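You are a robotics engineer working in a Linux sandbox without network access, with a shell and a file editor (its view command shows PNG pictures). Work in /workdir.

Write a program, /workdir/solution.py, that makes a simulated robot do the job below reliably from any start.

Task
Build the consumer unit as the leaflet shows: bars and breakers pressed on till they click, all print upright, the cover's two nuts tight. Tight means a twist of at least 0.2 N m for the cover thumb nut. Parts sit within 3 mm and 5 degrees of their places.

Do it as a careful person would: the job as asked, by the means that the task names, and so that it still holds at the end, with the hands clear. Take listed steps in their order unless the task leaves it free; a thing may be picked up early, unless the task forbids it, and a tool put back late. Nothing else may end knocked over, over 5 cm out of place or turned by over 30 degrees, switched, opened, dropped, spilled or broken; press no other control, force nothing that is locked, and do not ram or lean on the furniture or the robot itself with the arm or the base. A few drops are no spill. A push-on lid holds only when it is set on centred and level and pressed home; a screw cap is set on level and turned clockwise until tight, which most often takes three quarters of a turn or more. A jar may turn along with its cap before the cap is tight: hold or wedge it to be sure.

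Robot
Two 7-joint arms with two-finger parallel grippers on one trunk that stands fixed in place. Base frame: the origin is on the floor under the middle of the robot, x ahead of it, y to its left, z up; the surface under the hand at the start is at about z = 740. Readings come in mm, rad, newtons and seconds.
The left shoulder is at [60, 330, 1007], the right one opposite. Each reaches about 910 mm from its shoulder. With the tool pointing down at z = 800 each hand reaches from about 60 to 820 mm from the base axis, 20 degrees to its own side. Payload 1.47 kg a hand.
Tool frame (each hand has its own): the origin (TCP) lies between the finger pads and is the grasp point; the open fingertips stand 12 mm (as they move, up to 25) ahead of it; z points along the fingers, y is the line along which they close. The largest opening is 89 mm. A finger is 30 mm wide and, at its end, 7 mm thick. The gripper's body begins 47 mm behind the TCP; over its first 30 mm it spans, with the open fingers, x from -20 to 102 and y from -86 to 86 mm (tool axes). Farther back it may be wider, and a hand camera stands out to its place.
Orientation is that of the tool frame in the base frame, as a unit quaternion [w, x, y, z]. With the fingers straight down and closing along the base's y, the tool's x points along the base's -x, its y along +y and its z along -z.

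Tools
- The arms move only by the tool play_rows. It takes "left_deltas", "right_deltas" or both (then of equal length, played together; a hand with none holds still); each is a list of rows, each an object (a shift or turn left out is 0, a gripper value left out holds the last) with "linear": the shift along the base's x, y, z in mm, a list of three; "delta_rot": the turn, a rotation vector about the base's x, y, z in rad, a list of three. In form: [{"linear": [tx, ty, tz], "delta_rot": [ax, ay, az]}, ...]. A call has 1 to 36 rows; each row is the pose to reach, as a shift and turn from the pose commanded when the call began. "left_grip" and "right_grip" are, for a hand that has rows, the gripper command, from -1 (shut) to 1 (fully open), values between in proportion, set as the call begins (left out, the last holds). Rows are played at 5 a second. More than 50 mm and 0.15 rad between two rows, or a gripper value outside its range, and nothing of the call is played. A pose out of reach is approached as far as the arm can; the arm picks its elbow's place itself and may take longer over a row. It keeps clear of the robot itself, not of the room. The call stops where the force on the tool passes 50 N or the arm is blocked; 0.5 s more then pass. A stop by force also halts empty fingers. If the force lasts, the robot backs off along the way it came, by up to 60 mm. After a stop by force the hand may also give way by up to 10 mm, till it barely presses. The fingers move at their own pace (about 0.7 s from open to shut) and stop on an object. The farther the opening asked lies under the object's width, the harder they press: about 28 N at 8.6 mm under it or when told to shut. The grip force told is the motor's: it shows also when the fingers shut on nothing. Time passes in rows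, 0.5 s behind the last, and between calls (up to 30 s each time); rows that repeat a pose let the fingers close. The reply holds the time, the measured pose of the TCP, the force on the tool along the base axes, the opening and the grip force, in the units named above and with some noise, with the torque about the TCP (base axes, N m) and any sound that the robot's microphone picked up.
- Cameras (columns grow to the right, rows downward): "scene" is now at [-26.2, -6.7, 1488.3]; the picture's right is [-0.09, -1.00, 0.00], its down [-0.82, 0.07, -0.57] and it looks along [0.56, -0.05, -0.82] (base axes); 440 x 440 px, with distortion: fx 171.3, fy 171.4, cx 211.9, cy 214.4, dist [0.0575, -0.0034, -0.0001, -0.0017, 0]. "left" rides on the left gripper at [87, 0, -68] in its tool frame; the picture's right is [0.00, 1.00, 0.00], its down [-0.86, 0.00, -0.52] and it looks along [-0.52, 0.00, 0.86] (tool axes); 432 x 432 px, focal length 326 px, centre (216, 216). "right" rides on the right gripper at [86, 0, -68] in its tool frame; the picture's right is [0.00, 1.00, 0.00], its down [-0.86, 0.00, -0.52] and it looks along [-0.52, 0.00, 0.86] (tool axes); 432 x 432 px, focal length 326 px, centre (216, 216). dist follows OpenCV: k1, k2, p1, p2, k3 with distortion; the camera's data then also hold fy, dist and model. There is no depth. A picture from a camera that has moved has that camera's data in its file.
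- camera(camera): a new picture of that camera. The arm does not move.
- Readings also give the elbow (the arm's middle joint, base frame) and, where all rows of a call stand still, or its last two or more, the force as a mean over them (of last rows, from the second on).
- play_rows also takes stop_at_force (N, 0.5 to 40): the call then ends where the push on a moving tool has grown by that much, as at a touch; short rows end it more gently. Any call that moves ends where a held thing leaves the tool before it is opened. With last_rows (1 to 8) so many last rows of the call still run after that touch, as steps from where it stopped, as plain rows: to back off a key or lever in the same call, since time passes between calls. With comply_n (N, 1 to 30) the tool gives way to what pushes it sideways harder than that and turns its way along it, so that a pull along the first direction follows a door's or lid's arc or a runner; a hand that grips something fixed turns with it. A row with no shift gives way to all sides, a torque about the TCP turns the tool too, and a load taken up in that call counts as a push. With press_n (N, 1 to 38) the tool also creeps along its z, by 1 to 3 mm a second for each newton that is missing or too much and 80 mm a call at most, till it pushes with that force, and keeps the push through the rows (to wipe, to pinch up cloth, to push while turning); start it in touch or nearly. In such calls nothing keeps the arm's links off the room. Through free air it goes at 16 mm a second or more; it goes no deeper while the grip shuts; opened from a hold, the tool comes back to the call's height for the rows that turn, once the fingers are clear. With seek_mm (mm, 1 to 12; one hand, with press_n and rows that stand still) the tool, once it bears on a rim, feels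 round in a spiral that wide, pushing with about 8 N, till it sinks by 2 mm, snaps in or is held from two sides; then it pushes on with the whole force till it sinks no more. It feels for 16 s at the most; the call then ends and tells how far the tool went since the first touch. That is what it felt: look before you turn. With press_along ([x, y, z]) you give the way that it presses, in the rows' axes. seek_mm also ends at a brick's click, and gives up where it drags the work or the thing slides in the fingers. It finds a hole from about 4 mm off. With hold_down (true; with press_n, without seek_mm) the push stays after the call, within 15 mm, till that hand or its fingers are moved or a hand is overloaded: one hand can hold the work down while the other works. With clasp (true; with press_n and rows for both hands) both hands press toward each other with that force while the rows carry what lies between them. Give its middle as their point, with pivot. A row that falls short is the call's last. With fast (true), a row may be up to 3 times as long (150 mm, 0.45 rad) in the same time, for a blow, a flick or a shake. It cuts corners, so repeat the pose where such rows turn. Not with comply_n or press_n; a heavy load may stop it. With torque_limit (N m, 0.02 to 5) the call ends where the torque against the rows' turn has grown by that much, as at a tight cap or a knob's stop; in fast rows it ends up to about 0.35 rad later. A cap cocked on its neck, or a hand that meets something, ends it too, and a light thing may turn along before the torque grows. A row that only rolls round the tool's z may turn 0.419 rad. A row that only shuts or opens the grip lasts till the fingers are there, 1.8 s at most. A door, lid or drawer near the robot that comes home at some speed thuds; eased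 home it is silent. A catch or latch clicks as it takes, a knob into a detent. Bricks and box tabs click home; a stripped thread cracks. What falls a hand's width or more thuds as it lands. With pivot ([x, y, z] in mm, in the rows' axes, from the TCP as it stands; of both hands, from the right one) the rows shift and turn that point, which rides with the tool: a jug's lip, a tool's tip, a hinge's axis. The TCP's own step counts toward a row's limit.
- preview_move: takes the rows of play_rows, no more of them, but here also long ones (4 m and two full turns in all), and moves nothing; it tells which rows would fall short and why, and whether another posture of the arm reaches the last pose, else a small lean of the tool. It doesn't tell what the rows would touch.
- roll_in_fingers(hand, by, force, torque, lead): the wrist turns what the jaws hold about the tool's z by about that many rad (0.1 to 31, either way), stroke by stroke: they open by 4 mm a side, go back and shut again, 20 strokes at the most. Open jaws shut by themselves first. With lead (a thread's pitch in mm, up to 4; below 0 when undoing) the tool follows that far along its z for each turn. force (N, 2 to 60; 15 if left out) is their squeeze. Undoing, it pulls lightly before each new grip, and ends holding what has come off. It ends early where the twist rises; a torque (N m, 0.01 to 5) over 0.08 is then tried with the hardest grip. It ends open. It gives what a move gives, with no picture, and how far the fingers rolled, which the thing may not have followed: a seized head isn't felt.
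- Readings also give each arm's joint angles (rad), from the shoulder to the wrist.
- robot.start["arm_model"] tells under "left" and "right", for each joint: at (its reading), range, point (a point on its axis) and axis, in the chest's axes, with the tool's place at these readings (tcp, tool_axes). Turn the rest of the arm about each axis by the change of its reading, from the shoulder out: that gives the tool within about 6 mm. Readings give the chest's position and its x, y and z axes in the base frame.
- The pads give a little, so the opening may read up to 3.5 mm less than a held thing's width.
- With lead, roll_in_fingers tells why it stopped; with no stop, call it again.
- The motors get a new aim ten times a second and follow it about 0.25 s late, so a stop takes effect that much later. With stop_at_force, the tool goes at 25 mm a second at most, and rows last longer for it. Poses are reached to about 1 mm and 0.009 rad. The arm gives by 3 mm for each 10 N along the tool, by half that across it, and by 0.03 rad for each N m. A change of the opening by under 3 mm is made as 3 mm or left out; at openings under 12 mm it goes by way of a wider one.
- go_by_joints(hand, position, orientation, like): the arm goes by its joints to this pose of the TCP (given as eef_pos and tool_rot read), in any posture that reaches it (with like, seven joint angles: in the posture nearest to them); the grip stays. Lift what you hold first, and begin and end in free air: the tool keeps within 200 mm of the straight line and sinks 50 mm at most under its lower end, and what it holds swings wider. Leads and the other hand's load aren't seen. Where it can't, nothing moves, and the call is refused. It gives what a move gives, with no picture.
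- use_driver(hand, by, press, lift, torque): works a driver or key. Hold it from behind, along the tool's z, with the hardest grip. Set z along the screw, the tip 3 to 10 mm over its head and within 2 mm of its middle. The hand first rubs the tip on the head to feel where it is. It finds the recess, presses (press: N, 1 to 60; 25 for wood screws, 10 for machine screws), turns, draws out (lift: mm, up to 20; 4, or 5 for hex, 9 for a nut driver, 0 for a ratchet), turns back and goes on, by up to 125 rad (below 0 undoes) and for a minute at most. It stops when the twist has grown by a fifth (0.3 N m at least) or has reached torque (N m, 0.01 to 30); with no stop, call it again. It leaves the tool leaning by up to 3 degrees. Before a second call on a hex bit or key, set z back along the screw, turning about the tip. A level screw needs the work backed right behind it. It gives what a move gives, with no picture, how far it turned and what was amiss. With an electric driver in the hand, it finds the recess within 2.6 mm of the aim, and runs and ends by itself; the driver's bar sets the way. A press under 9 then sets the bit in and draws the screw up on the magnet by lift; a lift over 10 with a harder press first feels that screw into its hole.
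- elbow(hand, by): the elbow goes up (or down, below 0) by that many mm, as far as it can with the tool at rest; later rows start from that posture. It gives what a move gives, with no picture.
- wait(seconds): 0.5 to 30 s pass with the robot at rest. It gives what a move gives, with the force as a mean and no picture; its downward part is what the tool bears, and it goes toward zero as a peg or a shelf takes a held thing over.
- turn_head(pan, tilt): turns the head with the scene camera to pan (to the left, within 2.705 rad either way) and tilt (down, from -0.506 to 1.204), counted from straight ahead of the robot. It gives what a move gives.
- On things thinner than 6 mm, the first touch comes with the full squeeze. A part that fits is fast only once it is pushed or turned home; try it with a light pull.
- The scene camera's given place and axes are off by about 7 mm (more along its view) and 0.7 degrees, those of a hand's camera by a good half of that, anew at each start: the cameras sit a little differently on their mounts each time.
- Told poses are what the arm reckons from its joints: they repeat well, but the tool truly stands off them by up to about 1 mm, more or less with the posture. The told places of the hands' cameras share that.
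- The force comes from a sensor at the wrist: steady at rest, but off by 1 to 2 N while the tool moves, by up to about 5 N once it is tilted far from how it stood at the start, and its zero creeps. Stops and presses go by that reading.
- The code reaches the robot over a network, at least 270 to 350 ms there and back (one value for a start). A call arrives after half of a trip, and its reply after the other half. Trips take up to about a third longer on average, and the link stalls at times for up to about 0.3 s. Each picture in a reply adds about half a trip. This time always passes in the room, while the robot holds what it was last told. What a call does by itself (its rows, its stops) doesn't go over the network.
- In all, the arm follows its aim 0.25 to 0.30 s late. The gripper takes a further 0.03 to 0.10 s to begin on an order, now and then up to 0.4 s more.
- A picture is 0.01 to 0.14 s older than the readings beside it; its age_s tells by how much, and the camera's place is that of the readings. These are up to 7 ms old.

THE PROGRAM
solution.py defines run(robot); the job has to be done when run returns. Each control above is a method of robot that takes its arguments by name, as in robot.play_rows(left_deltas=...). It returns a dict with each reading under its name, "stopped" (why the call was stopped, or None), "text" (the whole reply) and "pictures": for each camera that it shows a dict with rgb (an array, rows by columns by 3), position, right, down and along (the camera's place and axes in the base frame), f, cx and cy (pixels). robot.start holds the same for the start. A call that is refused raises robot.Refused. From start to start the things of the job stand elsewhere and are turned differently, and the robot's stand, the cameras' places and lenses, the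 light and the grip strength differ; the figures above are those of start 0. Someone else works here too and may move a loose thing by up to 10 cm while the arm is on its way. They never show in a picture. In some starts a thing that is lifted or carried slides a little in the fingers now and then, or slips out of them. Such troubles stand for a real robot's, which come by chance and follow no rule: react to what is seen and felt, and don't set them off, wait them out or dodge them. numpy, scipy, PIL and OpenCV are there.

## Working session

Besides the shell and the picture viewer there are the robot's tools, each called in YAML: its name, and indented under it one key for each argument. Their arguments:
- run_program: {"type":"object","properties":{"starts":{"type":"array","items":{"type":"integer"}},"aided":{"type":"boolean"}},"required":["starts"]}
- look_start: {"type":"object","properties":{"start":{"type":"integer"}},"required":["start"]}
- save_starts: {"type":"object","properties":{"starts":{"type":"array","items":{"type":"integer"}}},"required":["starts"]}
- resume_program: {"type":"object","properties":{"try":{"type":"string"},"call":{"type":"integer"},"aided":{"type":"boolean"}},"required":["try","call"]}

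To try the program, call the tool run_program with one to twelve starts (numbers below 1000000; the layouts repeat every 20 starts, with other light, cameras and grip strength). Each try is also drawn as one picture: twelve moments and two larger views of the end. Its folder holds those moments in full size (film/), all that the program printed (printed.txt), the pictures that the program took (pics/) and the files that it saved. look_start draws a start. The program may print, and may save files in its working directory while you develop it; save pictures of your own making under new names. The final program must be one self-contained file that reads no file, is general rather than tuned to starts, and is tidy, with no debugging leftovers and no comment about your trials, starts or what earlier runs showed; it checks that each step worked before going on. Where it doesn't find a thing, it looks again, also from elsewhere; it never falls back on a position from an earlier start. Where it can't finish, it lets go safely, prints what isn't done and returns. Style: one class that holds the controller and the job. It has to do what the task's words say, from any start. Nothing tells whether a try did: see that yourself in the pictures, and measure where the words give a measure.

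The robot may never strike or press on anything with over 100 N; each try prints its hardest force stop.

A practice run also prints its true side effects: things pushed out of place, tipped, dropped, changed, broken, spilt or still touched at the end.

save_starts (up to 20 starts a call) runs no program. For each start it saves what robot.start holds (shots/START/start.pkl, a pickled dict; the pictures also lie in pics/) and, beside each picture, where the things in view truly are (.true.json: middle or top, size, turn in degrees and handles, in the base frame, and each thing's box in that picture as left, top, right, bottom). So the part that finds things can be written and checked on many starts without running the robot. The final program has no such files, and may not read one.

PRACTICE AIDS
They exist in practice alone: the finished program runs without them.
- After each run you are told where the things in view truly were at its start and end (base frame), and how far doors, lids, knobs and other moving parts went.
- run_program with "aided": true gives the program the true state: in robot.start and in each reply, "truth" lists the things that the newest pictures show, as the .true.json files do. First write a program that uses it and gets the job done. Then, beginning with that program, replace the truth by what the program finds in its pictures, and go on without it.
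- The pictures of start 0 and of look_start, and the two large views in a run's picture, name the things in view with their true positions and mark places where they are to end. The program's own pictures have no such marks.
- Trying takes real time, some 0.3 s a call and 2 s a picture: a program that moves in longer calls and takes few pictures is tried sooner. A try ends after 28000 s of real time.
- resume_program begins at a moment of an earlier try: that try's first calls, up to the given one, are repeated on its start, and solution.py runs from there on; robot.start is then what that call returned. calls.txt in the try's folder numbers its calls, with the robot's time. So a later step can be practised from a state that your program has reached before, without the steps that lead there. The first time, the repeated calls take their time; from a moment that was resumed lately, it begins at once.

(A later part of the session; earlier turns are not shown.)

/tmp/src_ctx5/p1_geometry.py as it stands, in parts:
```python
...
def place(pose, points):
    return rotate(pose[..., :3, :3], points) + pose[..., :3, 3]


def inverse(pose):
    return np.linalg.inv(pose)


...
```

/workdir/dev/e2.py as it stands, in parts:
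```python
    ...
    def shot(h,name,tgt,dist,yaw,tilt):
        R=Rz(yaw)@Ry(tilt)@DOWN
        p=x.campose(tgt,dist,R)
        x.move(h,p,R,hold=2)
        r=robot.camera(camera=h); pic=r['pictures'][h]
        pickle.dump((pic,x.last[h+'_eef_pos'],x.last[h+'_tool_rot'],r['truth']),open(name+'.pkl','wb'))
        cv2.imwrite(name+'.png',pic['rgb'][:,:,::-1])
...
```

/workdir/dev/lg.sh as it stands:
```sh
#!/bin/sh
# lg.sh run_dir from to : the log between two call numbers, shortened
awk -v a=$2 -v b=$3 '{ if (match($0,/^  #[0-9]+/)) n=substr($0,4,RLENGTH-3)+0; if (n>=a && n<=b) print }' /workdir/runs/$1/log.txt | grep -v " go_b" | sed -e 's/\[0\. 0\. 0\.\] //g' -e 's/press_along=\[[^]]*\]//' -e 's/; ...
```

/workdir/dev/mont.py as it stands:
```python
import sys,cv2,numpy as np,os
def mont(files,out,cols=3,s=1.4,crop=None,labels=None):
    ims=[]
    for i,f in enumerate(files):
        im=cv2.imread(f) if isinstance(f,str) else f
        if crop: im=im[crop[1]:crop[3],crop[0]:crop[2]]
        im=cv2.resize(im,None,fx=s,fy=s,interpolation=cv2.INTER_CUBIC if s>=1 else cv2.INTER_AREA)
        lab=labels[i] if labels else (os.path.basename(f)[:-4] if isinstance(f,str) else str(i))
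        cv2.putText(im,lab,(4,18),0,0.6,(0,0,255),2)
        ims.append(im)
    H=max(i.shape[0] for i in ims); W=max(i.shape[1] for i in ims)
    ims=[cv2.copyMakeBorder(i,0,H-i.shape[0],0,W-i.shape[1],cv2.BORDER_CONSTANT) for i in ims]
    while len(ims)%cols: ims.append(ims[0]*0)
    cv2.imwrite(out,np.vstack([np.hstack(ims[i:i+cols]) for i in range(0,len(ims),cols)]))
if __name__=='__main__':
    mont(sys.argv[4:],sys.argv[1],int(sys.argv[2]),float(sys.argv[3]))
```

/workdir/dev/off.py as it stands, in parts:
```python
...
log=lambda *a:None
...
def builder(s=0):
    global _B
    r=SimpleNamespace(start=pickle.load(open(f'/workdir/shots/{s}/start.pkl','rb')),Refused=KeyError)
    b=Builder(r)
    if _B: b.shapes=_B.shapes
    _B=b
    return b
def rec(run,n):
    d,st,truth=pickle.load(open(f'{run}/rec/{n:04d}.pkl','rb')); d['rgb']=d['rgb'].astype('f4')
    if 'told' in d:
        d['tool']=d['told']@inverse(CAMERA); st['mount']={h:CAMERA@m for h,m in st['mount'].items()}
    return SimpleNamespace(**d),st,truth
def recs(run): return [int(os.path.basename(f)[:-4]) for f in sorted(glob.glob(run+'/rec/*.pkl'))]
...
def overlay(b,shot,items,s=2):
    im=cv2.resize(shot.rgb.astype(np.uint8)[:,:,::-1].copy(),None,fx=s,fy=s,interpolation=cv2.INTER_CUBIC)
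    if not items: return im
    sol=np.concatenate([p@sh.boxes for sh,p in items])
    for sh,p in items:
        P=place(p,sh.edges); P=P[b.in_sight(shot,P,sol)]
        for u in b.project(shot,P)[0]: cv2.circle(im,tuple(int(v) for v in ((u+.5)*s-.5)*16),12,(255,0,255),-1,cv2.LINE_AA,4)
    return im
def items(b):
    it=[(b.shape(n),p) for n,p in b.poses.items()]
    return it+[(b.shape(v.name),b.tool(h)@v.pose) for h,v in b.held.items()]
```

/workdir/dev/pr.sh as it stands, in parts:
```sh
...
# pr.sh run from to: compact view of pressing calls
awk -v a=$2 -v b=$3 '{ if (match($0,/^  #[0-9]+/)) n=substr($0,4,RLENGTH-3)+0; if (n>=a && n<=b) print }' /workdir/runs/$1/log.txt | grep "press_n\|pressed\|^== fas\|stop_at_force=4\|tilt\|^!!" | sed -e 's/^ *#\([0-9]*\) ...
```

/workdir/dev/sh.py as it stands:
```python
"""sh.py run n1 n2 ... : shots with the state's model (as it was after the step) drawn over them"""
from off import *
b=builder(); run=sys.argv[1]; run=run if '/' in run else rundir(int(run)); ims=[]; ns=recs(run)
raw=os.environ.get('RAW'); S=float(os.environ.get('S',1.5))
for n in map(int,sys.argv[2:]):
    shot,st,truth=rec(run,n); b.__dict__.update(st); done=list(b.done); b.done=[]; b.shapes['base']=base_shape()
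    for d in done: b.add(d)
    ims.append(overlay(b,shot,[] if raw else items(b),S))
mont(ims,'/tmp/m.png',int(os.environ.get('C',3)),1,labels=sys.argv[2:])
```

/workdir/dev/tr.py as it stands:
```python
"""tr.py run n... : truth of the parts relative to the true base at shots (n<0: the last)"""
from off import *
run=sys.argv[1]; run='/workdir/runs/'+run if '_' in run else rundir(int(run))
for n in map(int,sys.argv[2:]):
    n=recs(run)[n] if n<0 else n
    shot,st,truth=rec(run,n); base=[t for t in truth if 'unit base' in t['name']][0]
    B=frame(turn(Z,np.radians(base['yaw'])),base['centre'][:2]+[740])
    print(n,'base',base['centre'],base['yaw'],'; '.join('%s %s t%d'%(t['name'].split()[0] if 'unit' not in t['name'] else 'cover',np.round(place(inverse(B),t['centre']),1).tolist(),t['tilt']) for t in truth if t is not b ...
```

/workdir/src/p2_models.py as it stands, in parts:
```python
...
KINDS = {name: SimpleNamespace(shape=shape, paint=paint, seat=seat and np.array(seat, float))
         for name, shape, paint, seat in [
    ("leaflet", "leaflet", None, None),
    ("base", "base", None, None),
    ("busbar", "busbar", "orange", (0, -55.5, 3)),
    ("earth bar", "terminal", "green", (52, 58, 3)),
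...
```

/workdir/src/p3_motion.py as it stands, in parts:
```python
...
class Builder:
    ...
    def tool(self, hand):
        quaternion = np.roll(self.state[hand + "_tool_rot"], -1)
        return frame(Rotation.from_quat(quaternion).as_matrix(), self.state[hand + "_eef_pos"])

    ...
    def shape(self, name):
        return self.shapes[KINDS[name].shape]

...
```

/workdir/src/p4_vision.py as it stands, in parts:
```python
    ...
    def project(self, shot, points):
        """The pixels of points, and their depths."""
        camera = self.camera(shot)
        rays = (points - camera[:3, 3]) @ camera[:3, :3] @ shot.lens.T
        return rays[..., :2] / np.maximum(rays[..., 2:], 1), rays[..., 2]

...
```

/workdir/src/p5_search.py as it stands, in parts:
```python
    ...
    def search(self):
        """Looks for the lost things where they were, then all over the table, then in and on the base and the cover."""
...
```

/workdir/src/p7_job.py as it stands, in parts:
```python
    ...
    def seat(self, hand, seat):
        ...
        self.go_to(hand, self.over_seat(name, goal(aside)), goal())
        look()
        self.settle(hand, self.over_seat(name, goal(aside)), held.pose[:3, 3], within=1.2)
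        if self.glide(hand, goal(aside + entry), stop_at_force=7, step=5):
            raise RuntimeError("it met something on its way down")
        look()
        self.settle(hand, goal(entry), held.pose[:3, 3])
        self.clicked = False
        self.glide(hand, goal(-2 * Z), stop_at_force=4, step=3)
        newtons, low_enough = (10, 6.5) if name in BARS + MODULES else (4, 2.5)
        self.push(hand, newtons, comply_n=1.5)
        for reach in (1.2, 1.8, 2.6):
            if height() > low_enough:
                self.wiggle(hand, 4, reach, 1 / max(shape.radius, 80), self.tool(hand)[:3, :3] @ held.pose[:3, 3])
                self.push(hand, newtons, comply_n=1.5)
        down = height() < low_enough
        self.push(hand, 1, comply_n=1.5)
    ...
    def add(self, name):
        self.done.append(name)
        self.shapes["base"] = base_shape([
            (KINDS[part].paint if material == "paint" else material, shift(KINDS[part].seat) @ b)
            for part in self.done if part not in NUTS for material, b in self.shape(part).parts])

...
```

```bash
cd /workdir && for r in runs/021*; do grep -B6 "does not stand" $r/log.txt | awk -v r=${r: -2} '/shot/{n=$1} /measure/{m=$0} /TROUBLE/{print r, n, m}'; done | sed 's/  */ /g; s/measure //' | tee /tmp/ns.txt; cat > /tmp/b.py <<'E'
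import sys; sys.path.insert(0,'/workdir/dev')
from off import *
b=builder(); ims=[]; L=[]
for l in open('/tmp/ns.txt'):
    s,n=l.split()[:2]; shot,st,truth=rec(f'/workdir/runs/021_start{s}',int(n[1:])); b.__dict__.update(st); done,b.done=b.done,[]
    for d in done: b.add(d)
    (name,seat),=b.placed.items(); P=b.poses['base']@seat
    im=overlay(b,shot,[(b.shape(name),P)],1); u=b.project(shot,place(P,40*Z))[0].astype(int); im=cv2.copyMakeBorder(im,130,130,130,130,0)
    ims.append(im[u[1]:u[1]+260,u[0]:u[0]+260]); L.append(s+n)
mont(ims,'/tmp/m.png',6,1,labels=L)
E
python /tmp/b.py
```

```text
60 #431 earth leakage module 1 score 0.237 share 0.695 moved [-1.06 0.88 1.33 0.31 2.68 -0.4 ]
61 #262 main switch 1 score 0.211 share 0.919 moved [-5.33 -0.01 -0.03 -0.2 7.3 0.15]
61 #306 main switch 1 score 0.174 share 0.919 moved [-3.1 -1.17 0.9 -1.78 3.12 1.24]
61 #415 main switch 1 score 0.133 share 0.915 moved [-2.34 -0.11 -3.86 0.21 -0.9 -1.96]
61 #455 main switch 1 score 0.162 share 0.911 moved [-0.58 -1.72 -2.57 -1.41 -2.59 -0.92]
61 #498 main switch 1 score 0.175 share 0.919 moved [-5.24 -0.95 0.39 -1.29 4.82 1.96]
61 #646 main switch 1 score 0.673 share 0.919 moved [-4.35 -0.27 -1.53 -0.79 -0.71 0.44]
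63 #382 earth leakage module 1 score 0.233 share 0.705 moved [ 0.2 0.44 2.25 -0.24 1.36 -0.26]
64 #474 earth leakage module 1 score 0.273 share 0.571 moved [-1.34 -1.56 -1.32 -1.89 2.45 0.42]
70 #350 earth leakage module 1 score 0.214 share 0.702 moved [-0.36 -0.11 2.28 0. 2.45 0.08]
71 #283 main switch 1 score 0.210 share 0.915 moved [-5.11 -0.38 0.87 -0.3 7.01 -0.09]
71 #389 earth leakage module 1 score 0.208 share 0.668 moved [ 0.69 1.47 0.78 1.35 0.73 -0.79]
71 #433 earth leakage module 1 score 0.222 share 0.713 moved [ 1.84 -2.12 3.95 -2.16 0.94 0.47]
72 #371 earth leakage module 1 score 0.226 share 0.687 moved [0.57 0.68 0.32 0.36 0.63 0.01]
72 #414 earth leakage module 1 score 0.086 share 0.606 moved [-0.27 3.16 -1.88 4.85 0.37 -2.4 ]
72 #478 earth leakage module 1 score 0.224 share 0.654 moved [ 0.62 2.93 0.26 2.6 0.55 -1.29]
77 #421 earth leakage module 1 score 0.268 share 0.699 moved [ 0.91 -0.15 1.05 -0.66 0.59 0.34]
79 #528 earth leakage module 1 score 0.292 share 0.926 moved [ 0.29 0.15 -1.55 -0.21 0.3 1.18]
```

View /tmp/m.png

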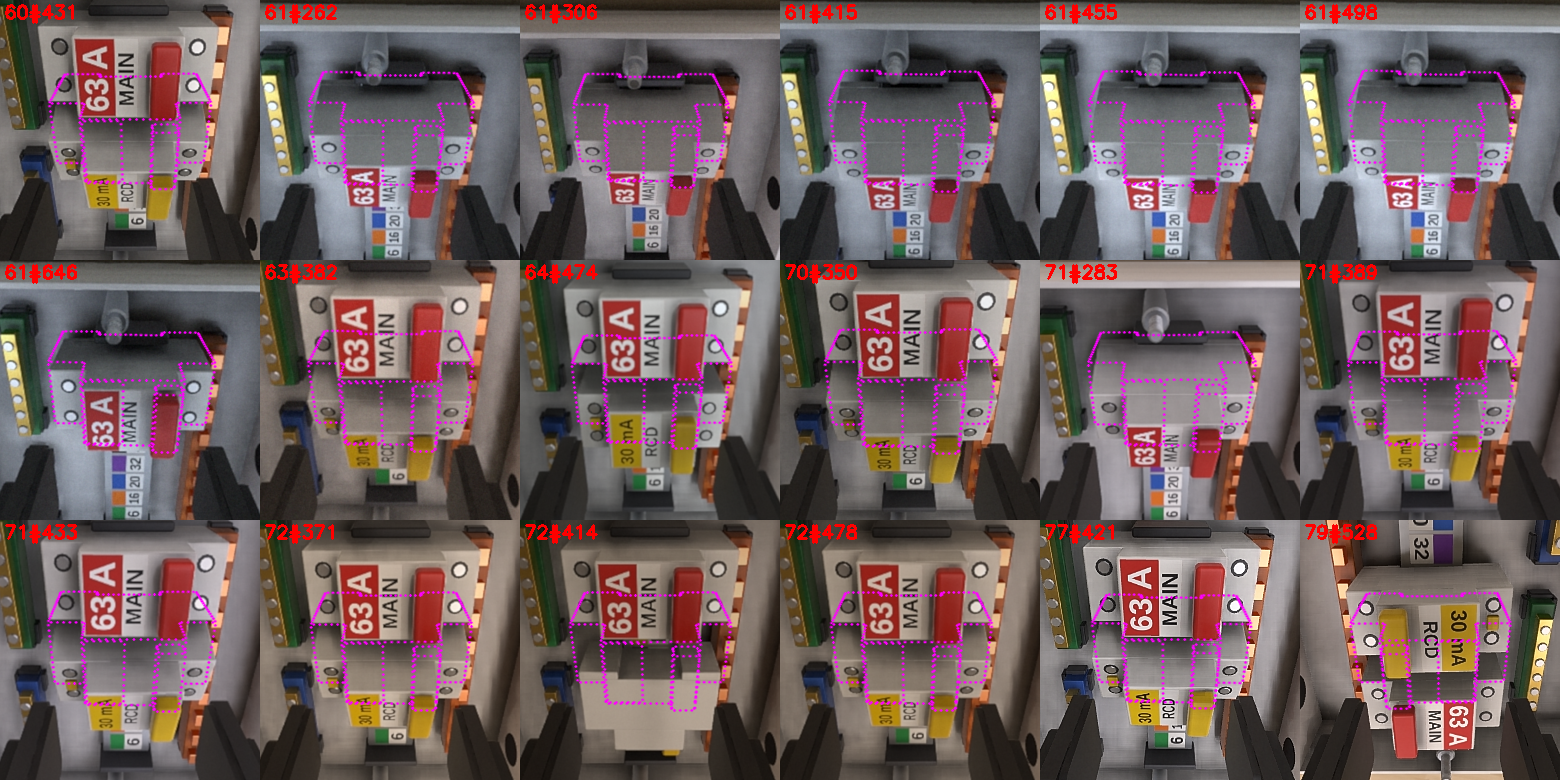

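```bash
cd /workdir && cat > dev/seats.py <<'E'
"""seats.py run-prefix [filter]: one line for each seating of a module"""
from off import *
import re
b=builder()
def vec(s): return np.array(s.replace(',',' ').split(),float)
for run in sorted(glob.glob('/workdir/runs/%s*'%sys.argv[1])):
    L=open(run+'/log.txt').read().split('\n'); ns=recs(run)
    for i,l in enumerate(L):
        if not l.startswith(' -- seat'): continue
        name=re.search(r"\['(.*)'\]",L[i-1]).group(1); h=l.split()[-1]
        if len(sys.argv)>2 and not re.search(sys.argv[2],name): continue
        j=next(k for k in range(i+1,len(L)) if L[k].startswith(('==','TROUBLE'))); seg=L[i:j]
        pu=[x for x in seg if 'press_n=10' in x]
        if not pu: continue
        n=int(pu[0].split()[0][1:]); shot,st,_=rec(run,max(k for k in ns if k<n)); held=st['held'][h]; B=st['poses']['base']
        def rel(x):
            p=vec(re.search(r'-> \[(.*?)\]',x).group(1)); return place(inverse(B),p+shot.tool[:3,:3]@held.pose[:3,3])-KINDS[name].seat
        F=lambda x:B[:3,:3].T@vec(re.search(r'F \[(.*?)\]',x).group(1))
        t=[x for x in seg if 'stop_at_force=4' in x][0]
        m=next((x for x in L[j:j+12] if 'measure '+name in x),'')
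        print(run[-2:],n,name[:6],h[0],'w%.0f'%held.grasp.widths[0],'touch',rel(t).round(1),'push',len(pu),rel(pu[-1]).round(1),F(pu[-1]).round(0),'=>',*m.split('score')[-1].replace('share','').replace('moved','').split()[:1],re.sub(' +',' ',m.split('moved')[-1]))
E
python dev/seats.py 021 'main|leak' | sed 's/  */ /g'
```

```text
60 356 main s r w45 touch [-0.9 -0.4 4.8] push 1 [-1.5 -0.2 2.2] [ 1. -2. 7.] => 0.739 [-0.96 -0.56 1.77 -1.01 2.08 0.11]
60 424 earth r w80 touch [0.1 0.7 9.6] push 1 [-0.3 0.4 4.3] [-0. -2. 5.] => 0.237 [-1.06 0.88 1.33 0.31 2.68 -0.4 ]
60 466 earth r w80 touch [-0.1 -0.8 6.2] push 1 [-0.5 -0.4 4.1] [ 1. -3. 6.] => 0.685 [-1.76 -1.05 4.41 0.44 1.52 0.46]
61 255 main s r w45 touch [ 0.5 -0.7 4.9] push 1 [ 0.5 -0.6 3.9] [-2. -1. 8.] => 0.211 [-5.33 -0.01 -0.03 -0.2 7.3 0.15]
61 299 main s l w80 touch [-0.5 -0.1 18.4] push 1 [-0.5 -0.2 4.4] [-2. 1. 2.] => 0.174 [-3.1 -1.17 0.9 -1.78 3.12 1.24]
61 408 main s r w80 touch [0.3 0.2 5.4] push 1 [-0.4 -0. 4.1] [-2. -0. 6.] => 0.133 [-2.34 -0.11 -3.86 0.21 -0.9 -1.96]
61 448 main s r w80 touch [ 0.1 -0.2 5.4] push 1 [-0.2 0.1 4.1] [-2. -0. 6.] => 0.162 [-0.58 -1.72 -2.57 -1.41 -2.59 -0.92]
61 491 main s r w80 touch [ 0.2 -0.4 5.7] push 1 [ 0.1 -0.3 3.9] [-2. -1. 6.] => 0.175 [-5.24 -0.95 0.39 -1.29 4.82 1.96]
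61 535 main s r w80 touch [ 0.2 -0.6 18.4] push 2 [-2.2 -0.5 -0.3] [-1. 0. 7.] => 0.682 [-2.97 -0.69 -1.49 -0.88 -0.81 0.42]
61 678 main s r w80 touch [-0.2 -0.3 6.1] push 1 [ 0. -0.4 4.1] [-1. -1. 6.] => 0.675 [-0.94 -0.47 3.91 -0.15 3.3 0.59]
61 745 earth r w80 touch [-0. -0.4 5.2] push 1 [-0. -0.5 3.7] [-2. -1. 7.] => 0.364 [ 1.09 -0.06 1.21 1.25 0.42 -0.47]
63 304 main s l w45 touch [ 0.8 -0.6 2.9] push 1 [ 0.8 -0.5 2.9] [-2. -2. 7.] => 0.718 [-2.13 -0.39 2.77 0.06 6.83 0.25]
63 375 earth l w80 touch [ 0.1 0.8 24.8] push 1 [-0.1 0.5 3.8] [-1. -1. 0.] => 0.233 [ 0.2 0.44 2.25 -0.24 1.36 -0.26]
63 419 earth r w80 touch [-0.4 0.3 9.2] push 1 [-1.2 0.5 -1.2] [-2. -2. 3.] => 0.697 [-2.75 -1.2 -1. -1.4 0.44 0.55]
64 352 main s l w45 touch [ 0. -0.4 5.5] push 1 [ 0.3 -0.1 3.5] [-2. -2. 7.] => 0.674 [-0.41 -0.54 3.06 -1.11 1.51 0.52]
64 419 earth l w45 touch [ 0.5 -0.3 3.8] push 1 [ 0.3 -0.2 3.3] [-1. -2. 8.] => 0.330 [ 1.44 -0.33 2.4 -0.47 0.68 0.2 ]
64 511 earth r w80 touch [-1. 0.1 3.9] push 1 [-1.2 0.6 2.7] [ 1. -1. 6.] => 0.717 [-0.74 -0.96 2.8 -1.25 0.88 1.14]
66 334 main s r w80 touch [-0.5 -0.2 4.2] push 1 [-0.8 0.1 2.5] [ 0. -3. 8.] => 0.682 [-1.16 -0.58 1.39 -0.42 0.02 0.2 ]
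66 398 earth l w80 touch [0.9 0.1 6.7] push 1 [0.8 0.5 5.2] [-2. -1. 8.] => 0.753 [ 0.45 -0.44 1.79 -1.04 -0.43 -0.35]
70 274 main s r w45 touch [-0.5 0. 6.2] push 1 [-0.9 0.4 3.7] [ 0. -2. 6.] => 0.716 [-0.92 -0.15 4.04 0.47 3.24 -0.09]
70 343 earth l w80 touch [-0.1 0.2 13.9] push 1 [-0.4 -0.5 3.5] [-4. -0. 5.] => 0.214 [-0.36 -0.11 2.28 0. 2.45 0.08]
70 389 earth l w80 touch [-0. -0.8 6.5] push 1 [-0. -1. 3.9] [-2. -1. 5.] => 0.721 [-0.64 -0.97 4.66 -0.22 1.44 0.25]
71 276 main s r w45 touch [-0.3 -0.4 4.3] push 1 [-0.1 0.2 3.4] [ 0. -2. 6.] => 0.210 [-5.11 -0.38 0.87 -0.3 7.01 -0.09]
71 318 main s r w80 touch [-0.3 0.5 5. ] push 1 [-0.5 0.9 3.5] [-1. -2. 6.] => 0.669 [-0.03 -0.12 2.26 -0.28 -0.15 0.11]
71 382 earth r w80 touch [ 0.1 -0.1 5. ] push 1 [-0.7 0.4 3.6] [-1. -2. 8.] => 0.208 [ 0.69 1.47 0.78 1.35 0.73 -0.79]
71 426 earth r w80 touch [-0.3 0.4 4.7] push 1 [-0.6 0.3 3.4] [-0. -2. 7.] => 0.222 [ 1.84 -2.12 3.95 -2.16 0.94 0.47]
71 470 earth r w80 touch [-0.2 0.5 5. ] push 1 [-0.4 0.4 3. ] [-1. -3. 6.] => 0.725 [-0.8 -1.01 4.04 -0.09 0.83 0.06]
72 293 main s r w80 touch [-0.7 -0.8 4.5] push 1 [-1. -0.7 3.5] [-0. -2. 8.] => 0.738 [-0.75 -0.54 2.64 0.4 -0.34 0.32]
72 364 earth r w45 touch [-0.1 -0.6 4.9] push 1 [-0.7 0.5 3.5] [-1. -2. 6.] => 0.226 [0.57 0.68 0.32 0.36 0.63 0.01]
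72 407 earth r w80 touch [-0.1 1.3 19.9] push 1 [-0.3 0.7 4.8] [-1. 0. -0.] => 0.086 [-0.27 3.16 -1.88 4.85 0.37 -2.4 ]
72 471 earth r w45 touch [-0.1 0.1 4.9] push 1 [-0.6 0.4 3.1] [-1. -2. 6.] => 0.224 [ 0.62 2.93 0.26 2.6 0.55 -1.29]
72 511 earth r w80 touch [-0.6 -0.5 3.6] push 1 [-0.6 -0. 2.4] [ 0. -1. 6.] => 0.709 [-2.08 -0.94 3.5 -0.64 1.98 0.32]
75 355 main s r w45 touch [-0.4 -0.6 3.7] push 1 [-0.6 -0.5 2.3] [ 1. -3. 7.] => 0.717 [-0.93 -0.38 1.39 0.08 0.09 -0.17]
75 419 earth r w80 touch [-0.8 -1.2 5.6] push 1 [-1. -0.8 3.8] [ 0. -2. 6.] => 0.554 [-3.79 -0.82 4.26 -0.39 5.8 0.48]
77 350 main s r w45 touch [-0.1 0. 2.4] push 1 [-0.1 0.6 1.2] [-1. -3. 8.] => 0.782 [-0.55 -0.54 1.39 -0.89 1.03 0.28]
77 414 earth r w45 touch [0.4 0.1 5.9] push 1 [0.1 0.3 3.5] [-0. -3. 6.] => 0.268 [ 0.91 -0.15 1.05 -0.66 0.59 0.34]
77 457 earth l w80 touch [-0.9 0. 5.1] push 1 [-0.6 0.2 4. ] [-0. -3. 6.] => 0.739 [-0.97 -0.84 4.06 -0.43 1.19 -0.13]
79 325 main s l w80 touch [-0. -0.1 3.9] push 1 [-0.5 -0. 2.3] [ 1. -2. 6.] => 0.724 [-0.4 -0.32 1.27 -0.6 0.36 -0.62]
79 389 earth r w45 touch [ 0.1 -1. 21.1] push 1 [-0.7 -0.6 4. ] [-1. 0. 1.] => 0.325 [-2.47 -0.9 2.93 -1.13 -0.27 -1.44]
79 566 earth l w80 touch [-0.6 0.4 24. ] push 1 [-1.7 -0.4 4.1] [-0. -1. 0.] => 0.492 [-0.4 -0.84 3.95 0.41 2.48 -0.74]
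```

```bash
cd /workdir && W=170 dev/lg.sh 021_start77 741 757 | grep -v "shot\|measure base"; cd dev; python tr.py 021_start77 740 756 | sed 's/; /\n/g' | grep -i "base\|fridge"; cd ..;  W=170 dev/lg.sh 021_start79 638 657 | grep -v "shot\|measure base"
```

```text
 #741 t1353 r play 1x right_grip=-1.0 -> [511.2, -47.4, 869.8] F [-0.13, -0.15, 0.08] T [0.03, -0.02, 0.01] w 0.000 50 N
 #742 t1355 r play 3x [ -0.4 -0.3 -15.1] [ 0.004 0.001 -0. ] -> [510.5, -47.9, 854.6] F [-0.2, 0.1, 0.3] T [-0.01, -0.05, 0.01] w 0.000 50 N
 #743 t1358 r play 8x [ 0.3 0.2 -21.9] [-0.006 -0.006 -0. ] stop_at_force=4 -> [511.0, -47.5, 837.5] F [-0.5, -0.2, 0.7] T [0.01, -0.04, 0.02] w 0.000 50 N | STOP8 touch
 #744 t1360 r play 6x [-0.2 -0.2 0. ] press_n=6 -> [511.2, -46.8, 837.5] F [-2.39, -0.81, 5.92] T [0.02, 0.04, 0.0] w 0.000 50 N
 #745 t1362 r play 8x [-1.3 -1.5 0. ] press_n=10 -> [511.1, -47.1, 837.5] F [-0.86, -0.19, 9.94] T [0.03, 0.05, 0.02] w 0.000 50 N
 #746 t1364 r play 8x [-1. -1.3 0. ] press_n=14 -> [511.2, -48.6, 837.4] F [-0.51, -0.31, 13.96] T [0.06, 0.13, 0.01] w 0.000 50 N
 #747 t1367 r play 7x [-1.2 0.5 0. ] press_n=18 -> [511.3, -48.5, 837.3] F [-0.74, -1.99, 17.65] T [0.04, 0.18, 0.04] w 0.000 50 N
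 #748 t1369 r play 8x [-1.6 0.1 0. ] press_n=22 -> [509.7, -48.0, 834.1] F [-0.85, -2.29, 20.47] T [-0.03, 0.24, 0.04] w 0.000 heard: snap | 50 N
 pressed 22 True height -0.5
 #749 t1372 r play 8x [ 1.7 0.8 -0. ] press_n=14.67 -> [509.9, -47.8, 834.1] F [-2.38, -1.61, 14.66] T [-0.01, 0.17, 0.01] w 0.000 50 N
 #750 t1374 r play 8x [ 1.7 0.8 -0. ] press_n=7.33 -> [509.9, -47.8, 834.0] F [-1.05, -0.47, 7.37] T [0.01, 0.08, 0.01] w 0.000 50 N
 #751 t1377 r play 8x [ 1.7 0.8 -0. ] press_n=1.1 -> [510.9, -48.1, 834.2] F [-0.63, -0.14, 1.37] T [0.0, 0.01, 0.01] w 0.000 50 N
 #752 t1378 r play 3x [ 0. 0. 35.] -> [510.4, -47.7, 868.2] F [-0.2, 0.1, -0.2] T [-0.01, -0.05, 0.0] w 0.000 50 N
 #753 t1380 r play 1x right_grip=0.12 -> [510.6, -47.7, 868.2] F [-0.3, 0.07, -0.13] T [0.01, -0.07, 0.0] w 49.900 50 N
 measure fridge breaker 1 score 0.706 share 0.615 moved [-1.16 -0.45 -0.73 -1.06 0.95 1.07]
DONE fridge breaker t 1381.2
== pick @755 light breaker []
 plan left w 80.000 lean 0.000 tip [-3.65 0. 6.5 ] cpu 0.9
 #756 t1385 l play 1x left_grip=1.0 -> [360.1, 470.1, 1040.1] F [-0.44, -1.55, 1.47] T [0.22, -0.07, 0.0] w 88.900 50 N
740 base [516.0, -102.0, 776.0] -90.0 neutral [-53.0, 58.0, 17.0] t0
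fridge [-54.0, -7.0, 46.0] t0
 #638 t1222 r play 3x [ 0.6 0.7 -14.7] [-0.004 -0.001 0.005] -> [533.0, -11.6, 854.4] F [0.3, 0.4, 0.0] T [-0.08, 0.06, 0.02] w 0.0
 #639 t1224 r play 8x [ -0.4 0. -22.1] [ 0.006 0.001 -0.003] stop_at_force=4 -> [532.4, -11.5, 840.3] F [0.0, 0.6, -0.1] T [-0.12, 0.03, 0.02] w 0.000 STOP7 touch
 #640 t1226 r play 6x [ 0.2 -0. 0. ] press_n=6 -> [534.2, -10.8, 839.8] F [0.24, -0.17, 6.28] T [-0.16, 0.08, 0.01] w 0.0
 #641 t1229 r play 9x [-2.2 -1.3 0. ] press_n=10 -> [533.2, -11.2, 839.4] F [0.47, -0.45, 9.68] T [-0.14, 0.12, 0.04] w 0.0
 #642 t1232 r play 8x [-1.4 -1.2 0. ] press_n=14 -> [532.2, -12.3, 838.5] F [-0.19, -0.84, 13.84] T [-0.22, 0.19, 0.0] w 0.0
 #643 t1234 r play 6x [-0.4 0. 0. ] press_n=18 -> [532.1, -12.0, 838.3] F [-0.87, -1.75, 17.66] T [-0.27, 0.22, 0.0] w 0.0
 #644 t1236 r play 6x [-0.4 -0.6 0. ] press_n=22 -> [532.4, -11.7, 837.6] F [-0.98, -0.66, 20.97] T [-0.25, 0.25, -0.05] w 0.0
 #645 t1238 r play 7x [-0.8 -0.6 0. ] press_n=26 -> [532.3, -11.8, 837.5] F [-2.77, -1.92, 25.81] T [-0.25, 0.28, -0.03] w 0.0
 #646 t1240 r play 8x [-1.3 -1. 0. ] press_n=30 -> [532.1, -12.5, 836.8] F [-3.42, -2.52, 30.05] T [-0.26, 0.33, -0.03] w 0.0
 #647 t1243 r play 8x [-1.4 -0.4 0. ] press_n=34 -> [531.6, -12.7, 836.5] F [-3.88, -4.19, 34.03] T [-0.23, 0.33, 0.02] w 0.0
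 #648 t1245 r play 7x [-1. -0.6 0. ] press_n=38 -> [531.5, -12.8, 836.6] F [-4.21, -4.47, 37.46] T [-0.15, 0.31, 0.01] w 0.0
 -- wiggle right
 #649 t1247 r play 36x [-0. -0. 0.] [ 0. 0. -0.] press_n=38 pivot=-> [531.5, -12.6, 834.0] F [0.4, 0.7, 0.2] T [-0.13, 0.05, 0.01] w 0.000 heard: snap | 61 N | STOP3 the 
 pressed 38 True height -0.3
 #650 t1250 r play 10x [ 2.9 1.9 -0. ] press_n=25.33 -> [539.6, -10.3, 835.0] F [-4.04, -5.53, 24.54] T [-0.28, 0.21, 0.04] w 0.000 61 N
 #651 t1252 r play 10x [ 2.9 1.9 -0. ] press_n=12.67 -> [539.9, -10.0, 835.1] F [-2.79, -5.24, 12.85] T [-0.23, 0.14, 0.04] w 0.000 61 N
 #652 t1255 r play 10x [ 2.9 1.9 -0. ] press_n=1.9 -> [540.2, -6.4, 835.5] F [-0.55, -0.65, 2.21] T [-0.08, 0.12, 0.01] w 0.000 61 N
 #653 t1257 r play 3x [ 0. 0. 35.] -> [540.6, -6.4, 870.6] F [0.2, 0.4, 0.2] T [-0.08, 0.05, 0.01] w 0.000 61 N
 #654 t1258 r play 1x right_grip=0.12 -> [540.6, -6.3, 870.2] F [0.37, 0.45, 0.15] T [-0.07, 0.05, 0.01] w 50.000 61 N
 measure hob breaker 1 score 0.512 share 0.966 moved [ 0.23 0.2 -0.45 -0.24 0.24 -0.56]
DONE hob breaker t 1259.6
== pick @656 oven breaker []
 plan left w 80.000 lean 0.000 tip [-3.65 0. 6.5 ] cpu 1.3
 #657 t1263 l play 1x left_grip=1.0 -> [360.2, 469.8, 1040.0] F [0.08, -0.18, -0.41] T [0.0, -0.01, 0.06] w 88.800 61 NTraceback (most recent call last):
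  File "/workdir/dev/tr.py", line 6, in <module>
    shot,st,truth=rec(run,n); base=[t for t in truth if 'unit base' in t['name']][0]
                  ~~~^^^^^^^
  File "/workdir/dev/off.py", line 19, in rec
    d,st,truth=pickle.load(open(f'{run}/rec/{n:04d}.pkl','rb')); d['rgb']=d['rgb'].astype('f4')
                           ~~~~^^^^^^^^^^^^^^^^^^^^^^^^^^^^^^^
FileNotFoundError: [Errno 2] No such file or directory: '/workdir/runs/021_start77/rec/0756.pkl'
```

```bash
cd /workdir && cat > /tmp/b.py <<'E'
import sys; sys.path.insert(0,'/workdir/dev')
from off import *
run='/workdir/runs/'+sys.argv[1]; last=None
for n in recs(run):
    if n<int(sys.argv[3]): continue
    for t in rec(run,n)[2]:
        if sys.argv[2] in t['name']:
            k=(t['centre'],t['yaw'],t['tilt'])
            if k!=last: print(n,k); last=k
E
cp /tmp/b.py dev/hist.py; python dev/hist.py 021_start77 fridge 720 | head -12;  W=170 dev/lg.sh 021_start77 780 800 | grep -v "shot\|measure base"; python dev/hist.py 021_start79 hob 620 | head
```

```text
722 ([479.0, 267.0, 867.0], 52.0, 0)
726 ([508.0, -45.0, 867.0], -90.0, 0)
729 ([508.0, -46.0, 808.0], -90.0, 0)
740 ([509.0, -48.0, 786.0], -90.0, 0)
755 ([508.0, -48.0, 783.0], -90.0, 0)
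776 ([514.0, -45.0, 785.0], -89.0, 10)
795 ([514.0, -45.0, 785.0], -90.0, 10)
800 ([513.0, -45.0, 785.0], -90.0, 8)
806 ([512.0, -44.0, 785.0], -89.0, 8)
872 ([512.0, -44.0, 785.0], -89.0, 9)
945 ([512.0, -43.0, 785.0], -89.0, 9)
951 ([512.0, -43.0, 785.0], -89.0, 10)
 gripped off [ 0.84 0. -0.78 0. -0.37 0. ] traced 126
 #782 t1430 l play 1x left_grip=1.0 -> [395.9, 189.8, 908.2] F [0.01, -1.56, 1.23] T [0.33, -0.09, -0.03] w 88.900 50 N
 #783 t1432 l play 3x [12. 22.6 71.6] -> [407.7, 211.4, 979.9] F [-0.7, -1.6, 1.8] T [0.3, -0.15, -0.01] w 88.900 50 N
 track light breaker edges 0.9
== pass_on @785 right ['light breaker']
 -- seat right
 track light breaker edges 0.9
 #791 t1446 r play 12x [ 0.5 0.1 -59.5] [ 0.002 -0.003 -0.004] stop_at_force=7 -> [507.2, -17.8, 884.8] F [-0.7, -0.1, 0.6] T [0.0, 0.0, 0.0] w 44.900 50 N | STOP6 touch
TROUBLE advance it met something on its way down
 #792 t1448 r play 2x [ 0. 0. 16.] -> [507.4, -17.9, 901.2] F [-0.1, 0.0, -1.2] T [0.0, -0.04, 0.01] w 44.900 50 N
== pass_on @792 right ['light breaker']
 -- seat right
 track light breaker edges 0.9
 #796 t1453 r play 12x [ -0.7 -0.5 -59. ] [ 0.002 -0.003 0.005] stop_at_force=7 -> [508.2, -18.5, 883.9] F [0.0, 0.2, -0.7] T [-0.02, -0.01, 0.01] w 44.900 50 N | STOP6 t
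TROUBLE advance it met something on its way down
 #797 t1454 r play 2x [ 0. 0. 16.9] -> [507.5, -18.2, 901.2] F [0.0, 0.1, -0.5] T [0.02, -0.04, -0.01] w 44.900 50 N
== pass_on @797 right ['light breaker']
 -- seat right
 track light breaker edges 0.9
620 ([537.0, -7.0, 868.0], -163.0, 1)
623 ([537.0, -7.0, 808.0], -163.0, 1)
636 ([533.0, -9.0, 789.0], -164.0, 1)
656 ([537.0, -7.0, 783.0], -164.0, 8)
695 ([537.0, -7.0, 783.0], -164.0, 9)
700 ([538.0, -7.0, 784.0], -164.0, 9)
707 ([538.0, -7.0, 784.0], -164.0, 10)
766 ([538.0, -6.0, 784.0], -164.0, 10)
771 ([539.0, -6.0, 784.0], -164.0, 11)
777 ([539.0, -6.0, 784.0], -164.0, 12)
```

```bash
cd /workdir && sed -n '/#755 shot/,/#776 shot/p' runs/021_start77/log.txt | cut -c1-175 | sed 's/\[0\. 0\. 0\.\] //g; s/stops so far.*//' | grep -v "measure\|track"; cd dev; RAW=1 S=1.1 C=3 python sh.py ../runs/021_start77 755 776 790
```

```text
  #755 shot right
DONE fridge breaker t 1381.200
== pick @755 light breaker []
    plan left w 80.000 lean 0.000 tip [-3.65  0.    6.5 ] cpu 0.994
  #756 t1385 l play 1x left_grip=1.0 -> [360.1, 470.1, 1040.1] F [-0.44, -1.55, 1.47] T [0.22, -0.07, 0.0] w 88.900  
  #757 t1387 l go_b  -> [335.5, 424.5, 837.5] F [-0.7, -1.4, 1.8] T [0.22, -0.12, 0.0] w 88.900 [-0.318, -0.389, -0.014, 2.836, -0.005, 0.696, 1.4] 
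  #759 shot left
  #760 t1390 l play 1x [-1.2 -0.7 -8.1] [ 0.002 -0.001 -0.002]  -> [333.7, 423.4, 829.4] F [-0.4, -1.3, 1.6] T [0.2, -0.09, 0.0] w 88.900  
  #761 t1394 l play 14x [  1.    0.1 -68.2] [ 0.003 -0.003 -0.002] stop_at_force=7 -> [335.1, 423.9, 761.3] F [-0.5, -1.4, 1.8] T [0.22, -0.09, 0.0] w 88.900  
  #762 t1396 l play 1x left_grip=-1.0 -> [335.2, 423.7, 761.1] F [-0.79, -1.19, 1.67] T [0.17, -0.12, 0.0] w 80.100  
  #764 shot left
    gripped off [-0.25  0.   -0.09  0.   -0.21  0.  ] traced 123
  #765 t1402 l play 19x [ 0.  0. 92.] stop_at_force=9 -> [335.5, 423.6, 853.6] F [-0.6, -1.5, 0.6] T [0.24, -0.1, 0.0] w 80.100  
  #767 shot left
== pass_on @767 left ['light breaker']
 -- hand_over left
  #768 t1406 r play 1x right_grip=0.28 -> [510.4, -47.8, 868.3] F [-0.11, -0.12, 0.08] T [0.03, -0.05, 0.01] w 57.200  
  #769 t1409 l go_b  -> [396.3, 189.1, 908.4] F [-0.4, -1.6, 0.3] T [0.31, -0.11, -0.02] w 80.100 [0.48, -0.216, -0.255, 2.452, 0.328, 1.016, 1.114] 
  #771 shot left
  #772 t1414 r go_b  -> [403.9, 53.1, 1054.1] F [-0.1, -0.2, 0.1] T [0.09, -0.03, 0.02] w 57.200 [2.044, 1.042, -1.648, 2.635, -0.356, -1.431, 1.098] 
  #773 t1416 r go_b  -> [410.8, 11.4, 882.0] F [0.3, 0.0, 0.3] T [0.05, 0.01, 0.06] w 57.200 [1.457, 0.595, -0.819, 2.731, -0.267, -1.271, 0.518] 
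  #774 t1418 r go_b  -> [329.8, 68.1, 937.6] F [0.6, -0.3, 0.5] T [0.02, 0.0, 0.09] w 57.200 [0.951, 0.215, -0.096, 2.824, -0.227, -1.129, 0.042] 
  #776 shot right
```

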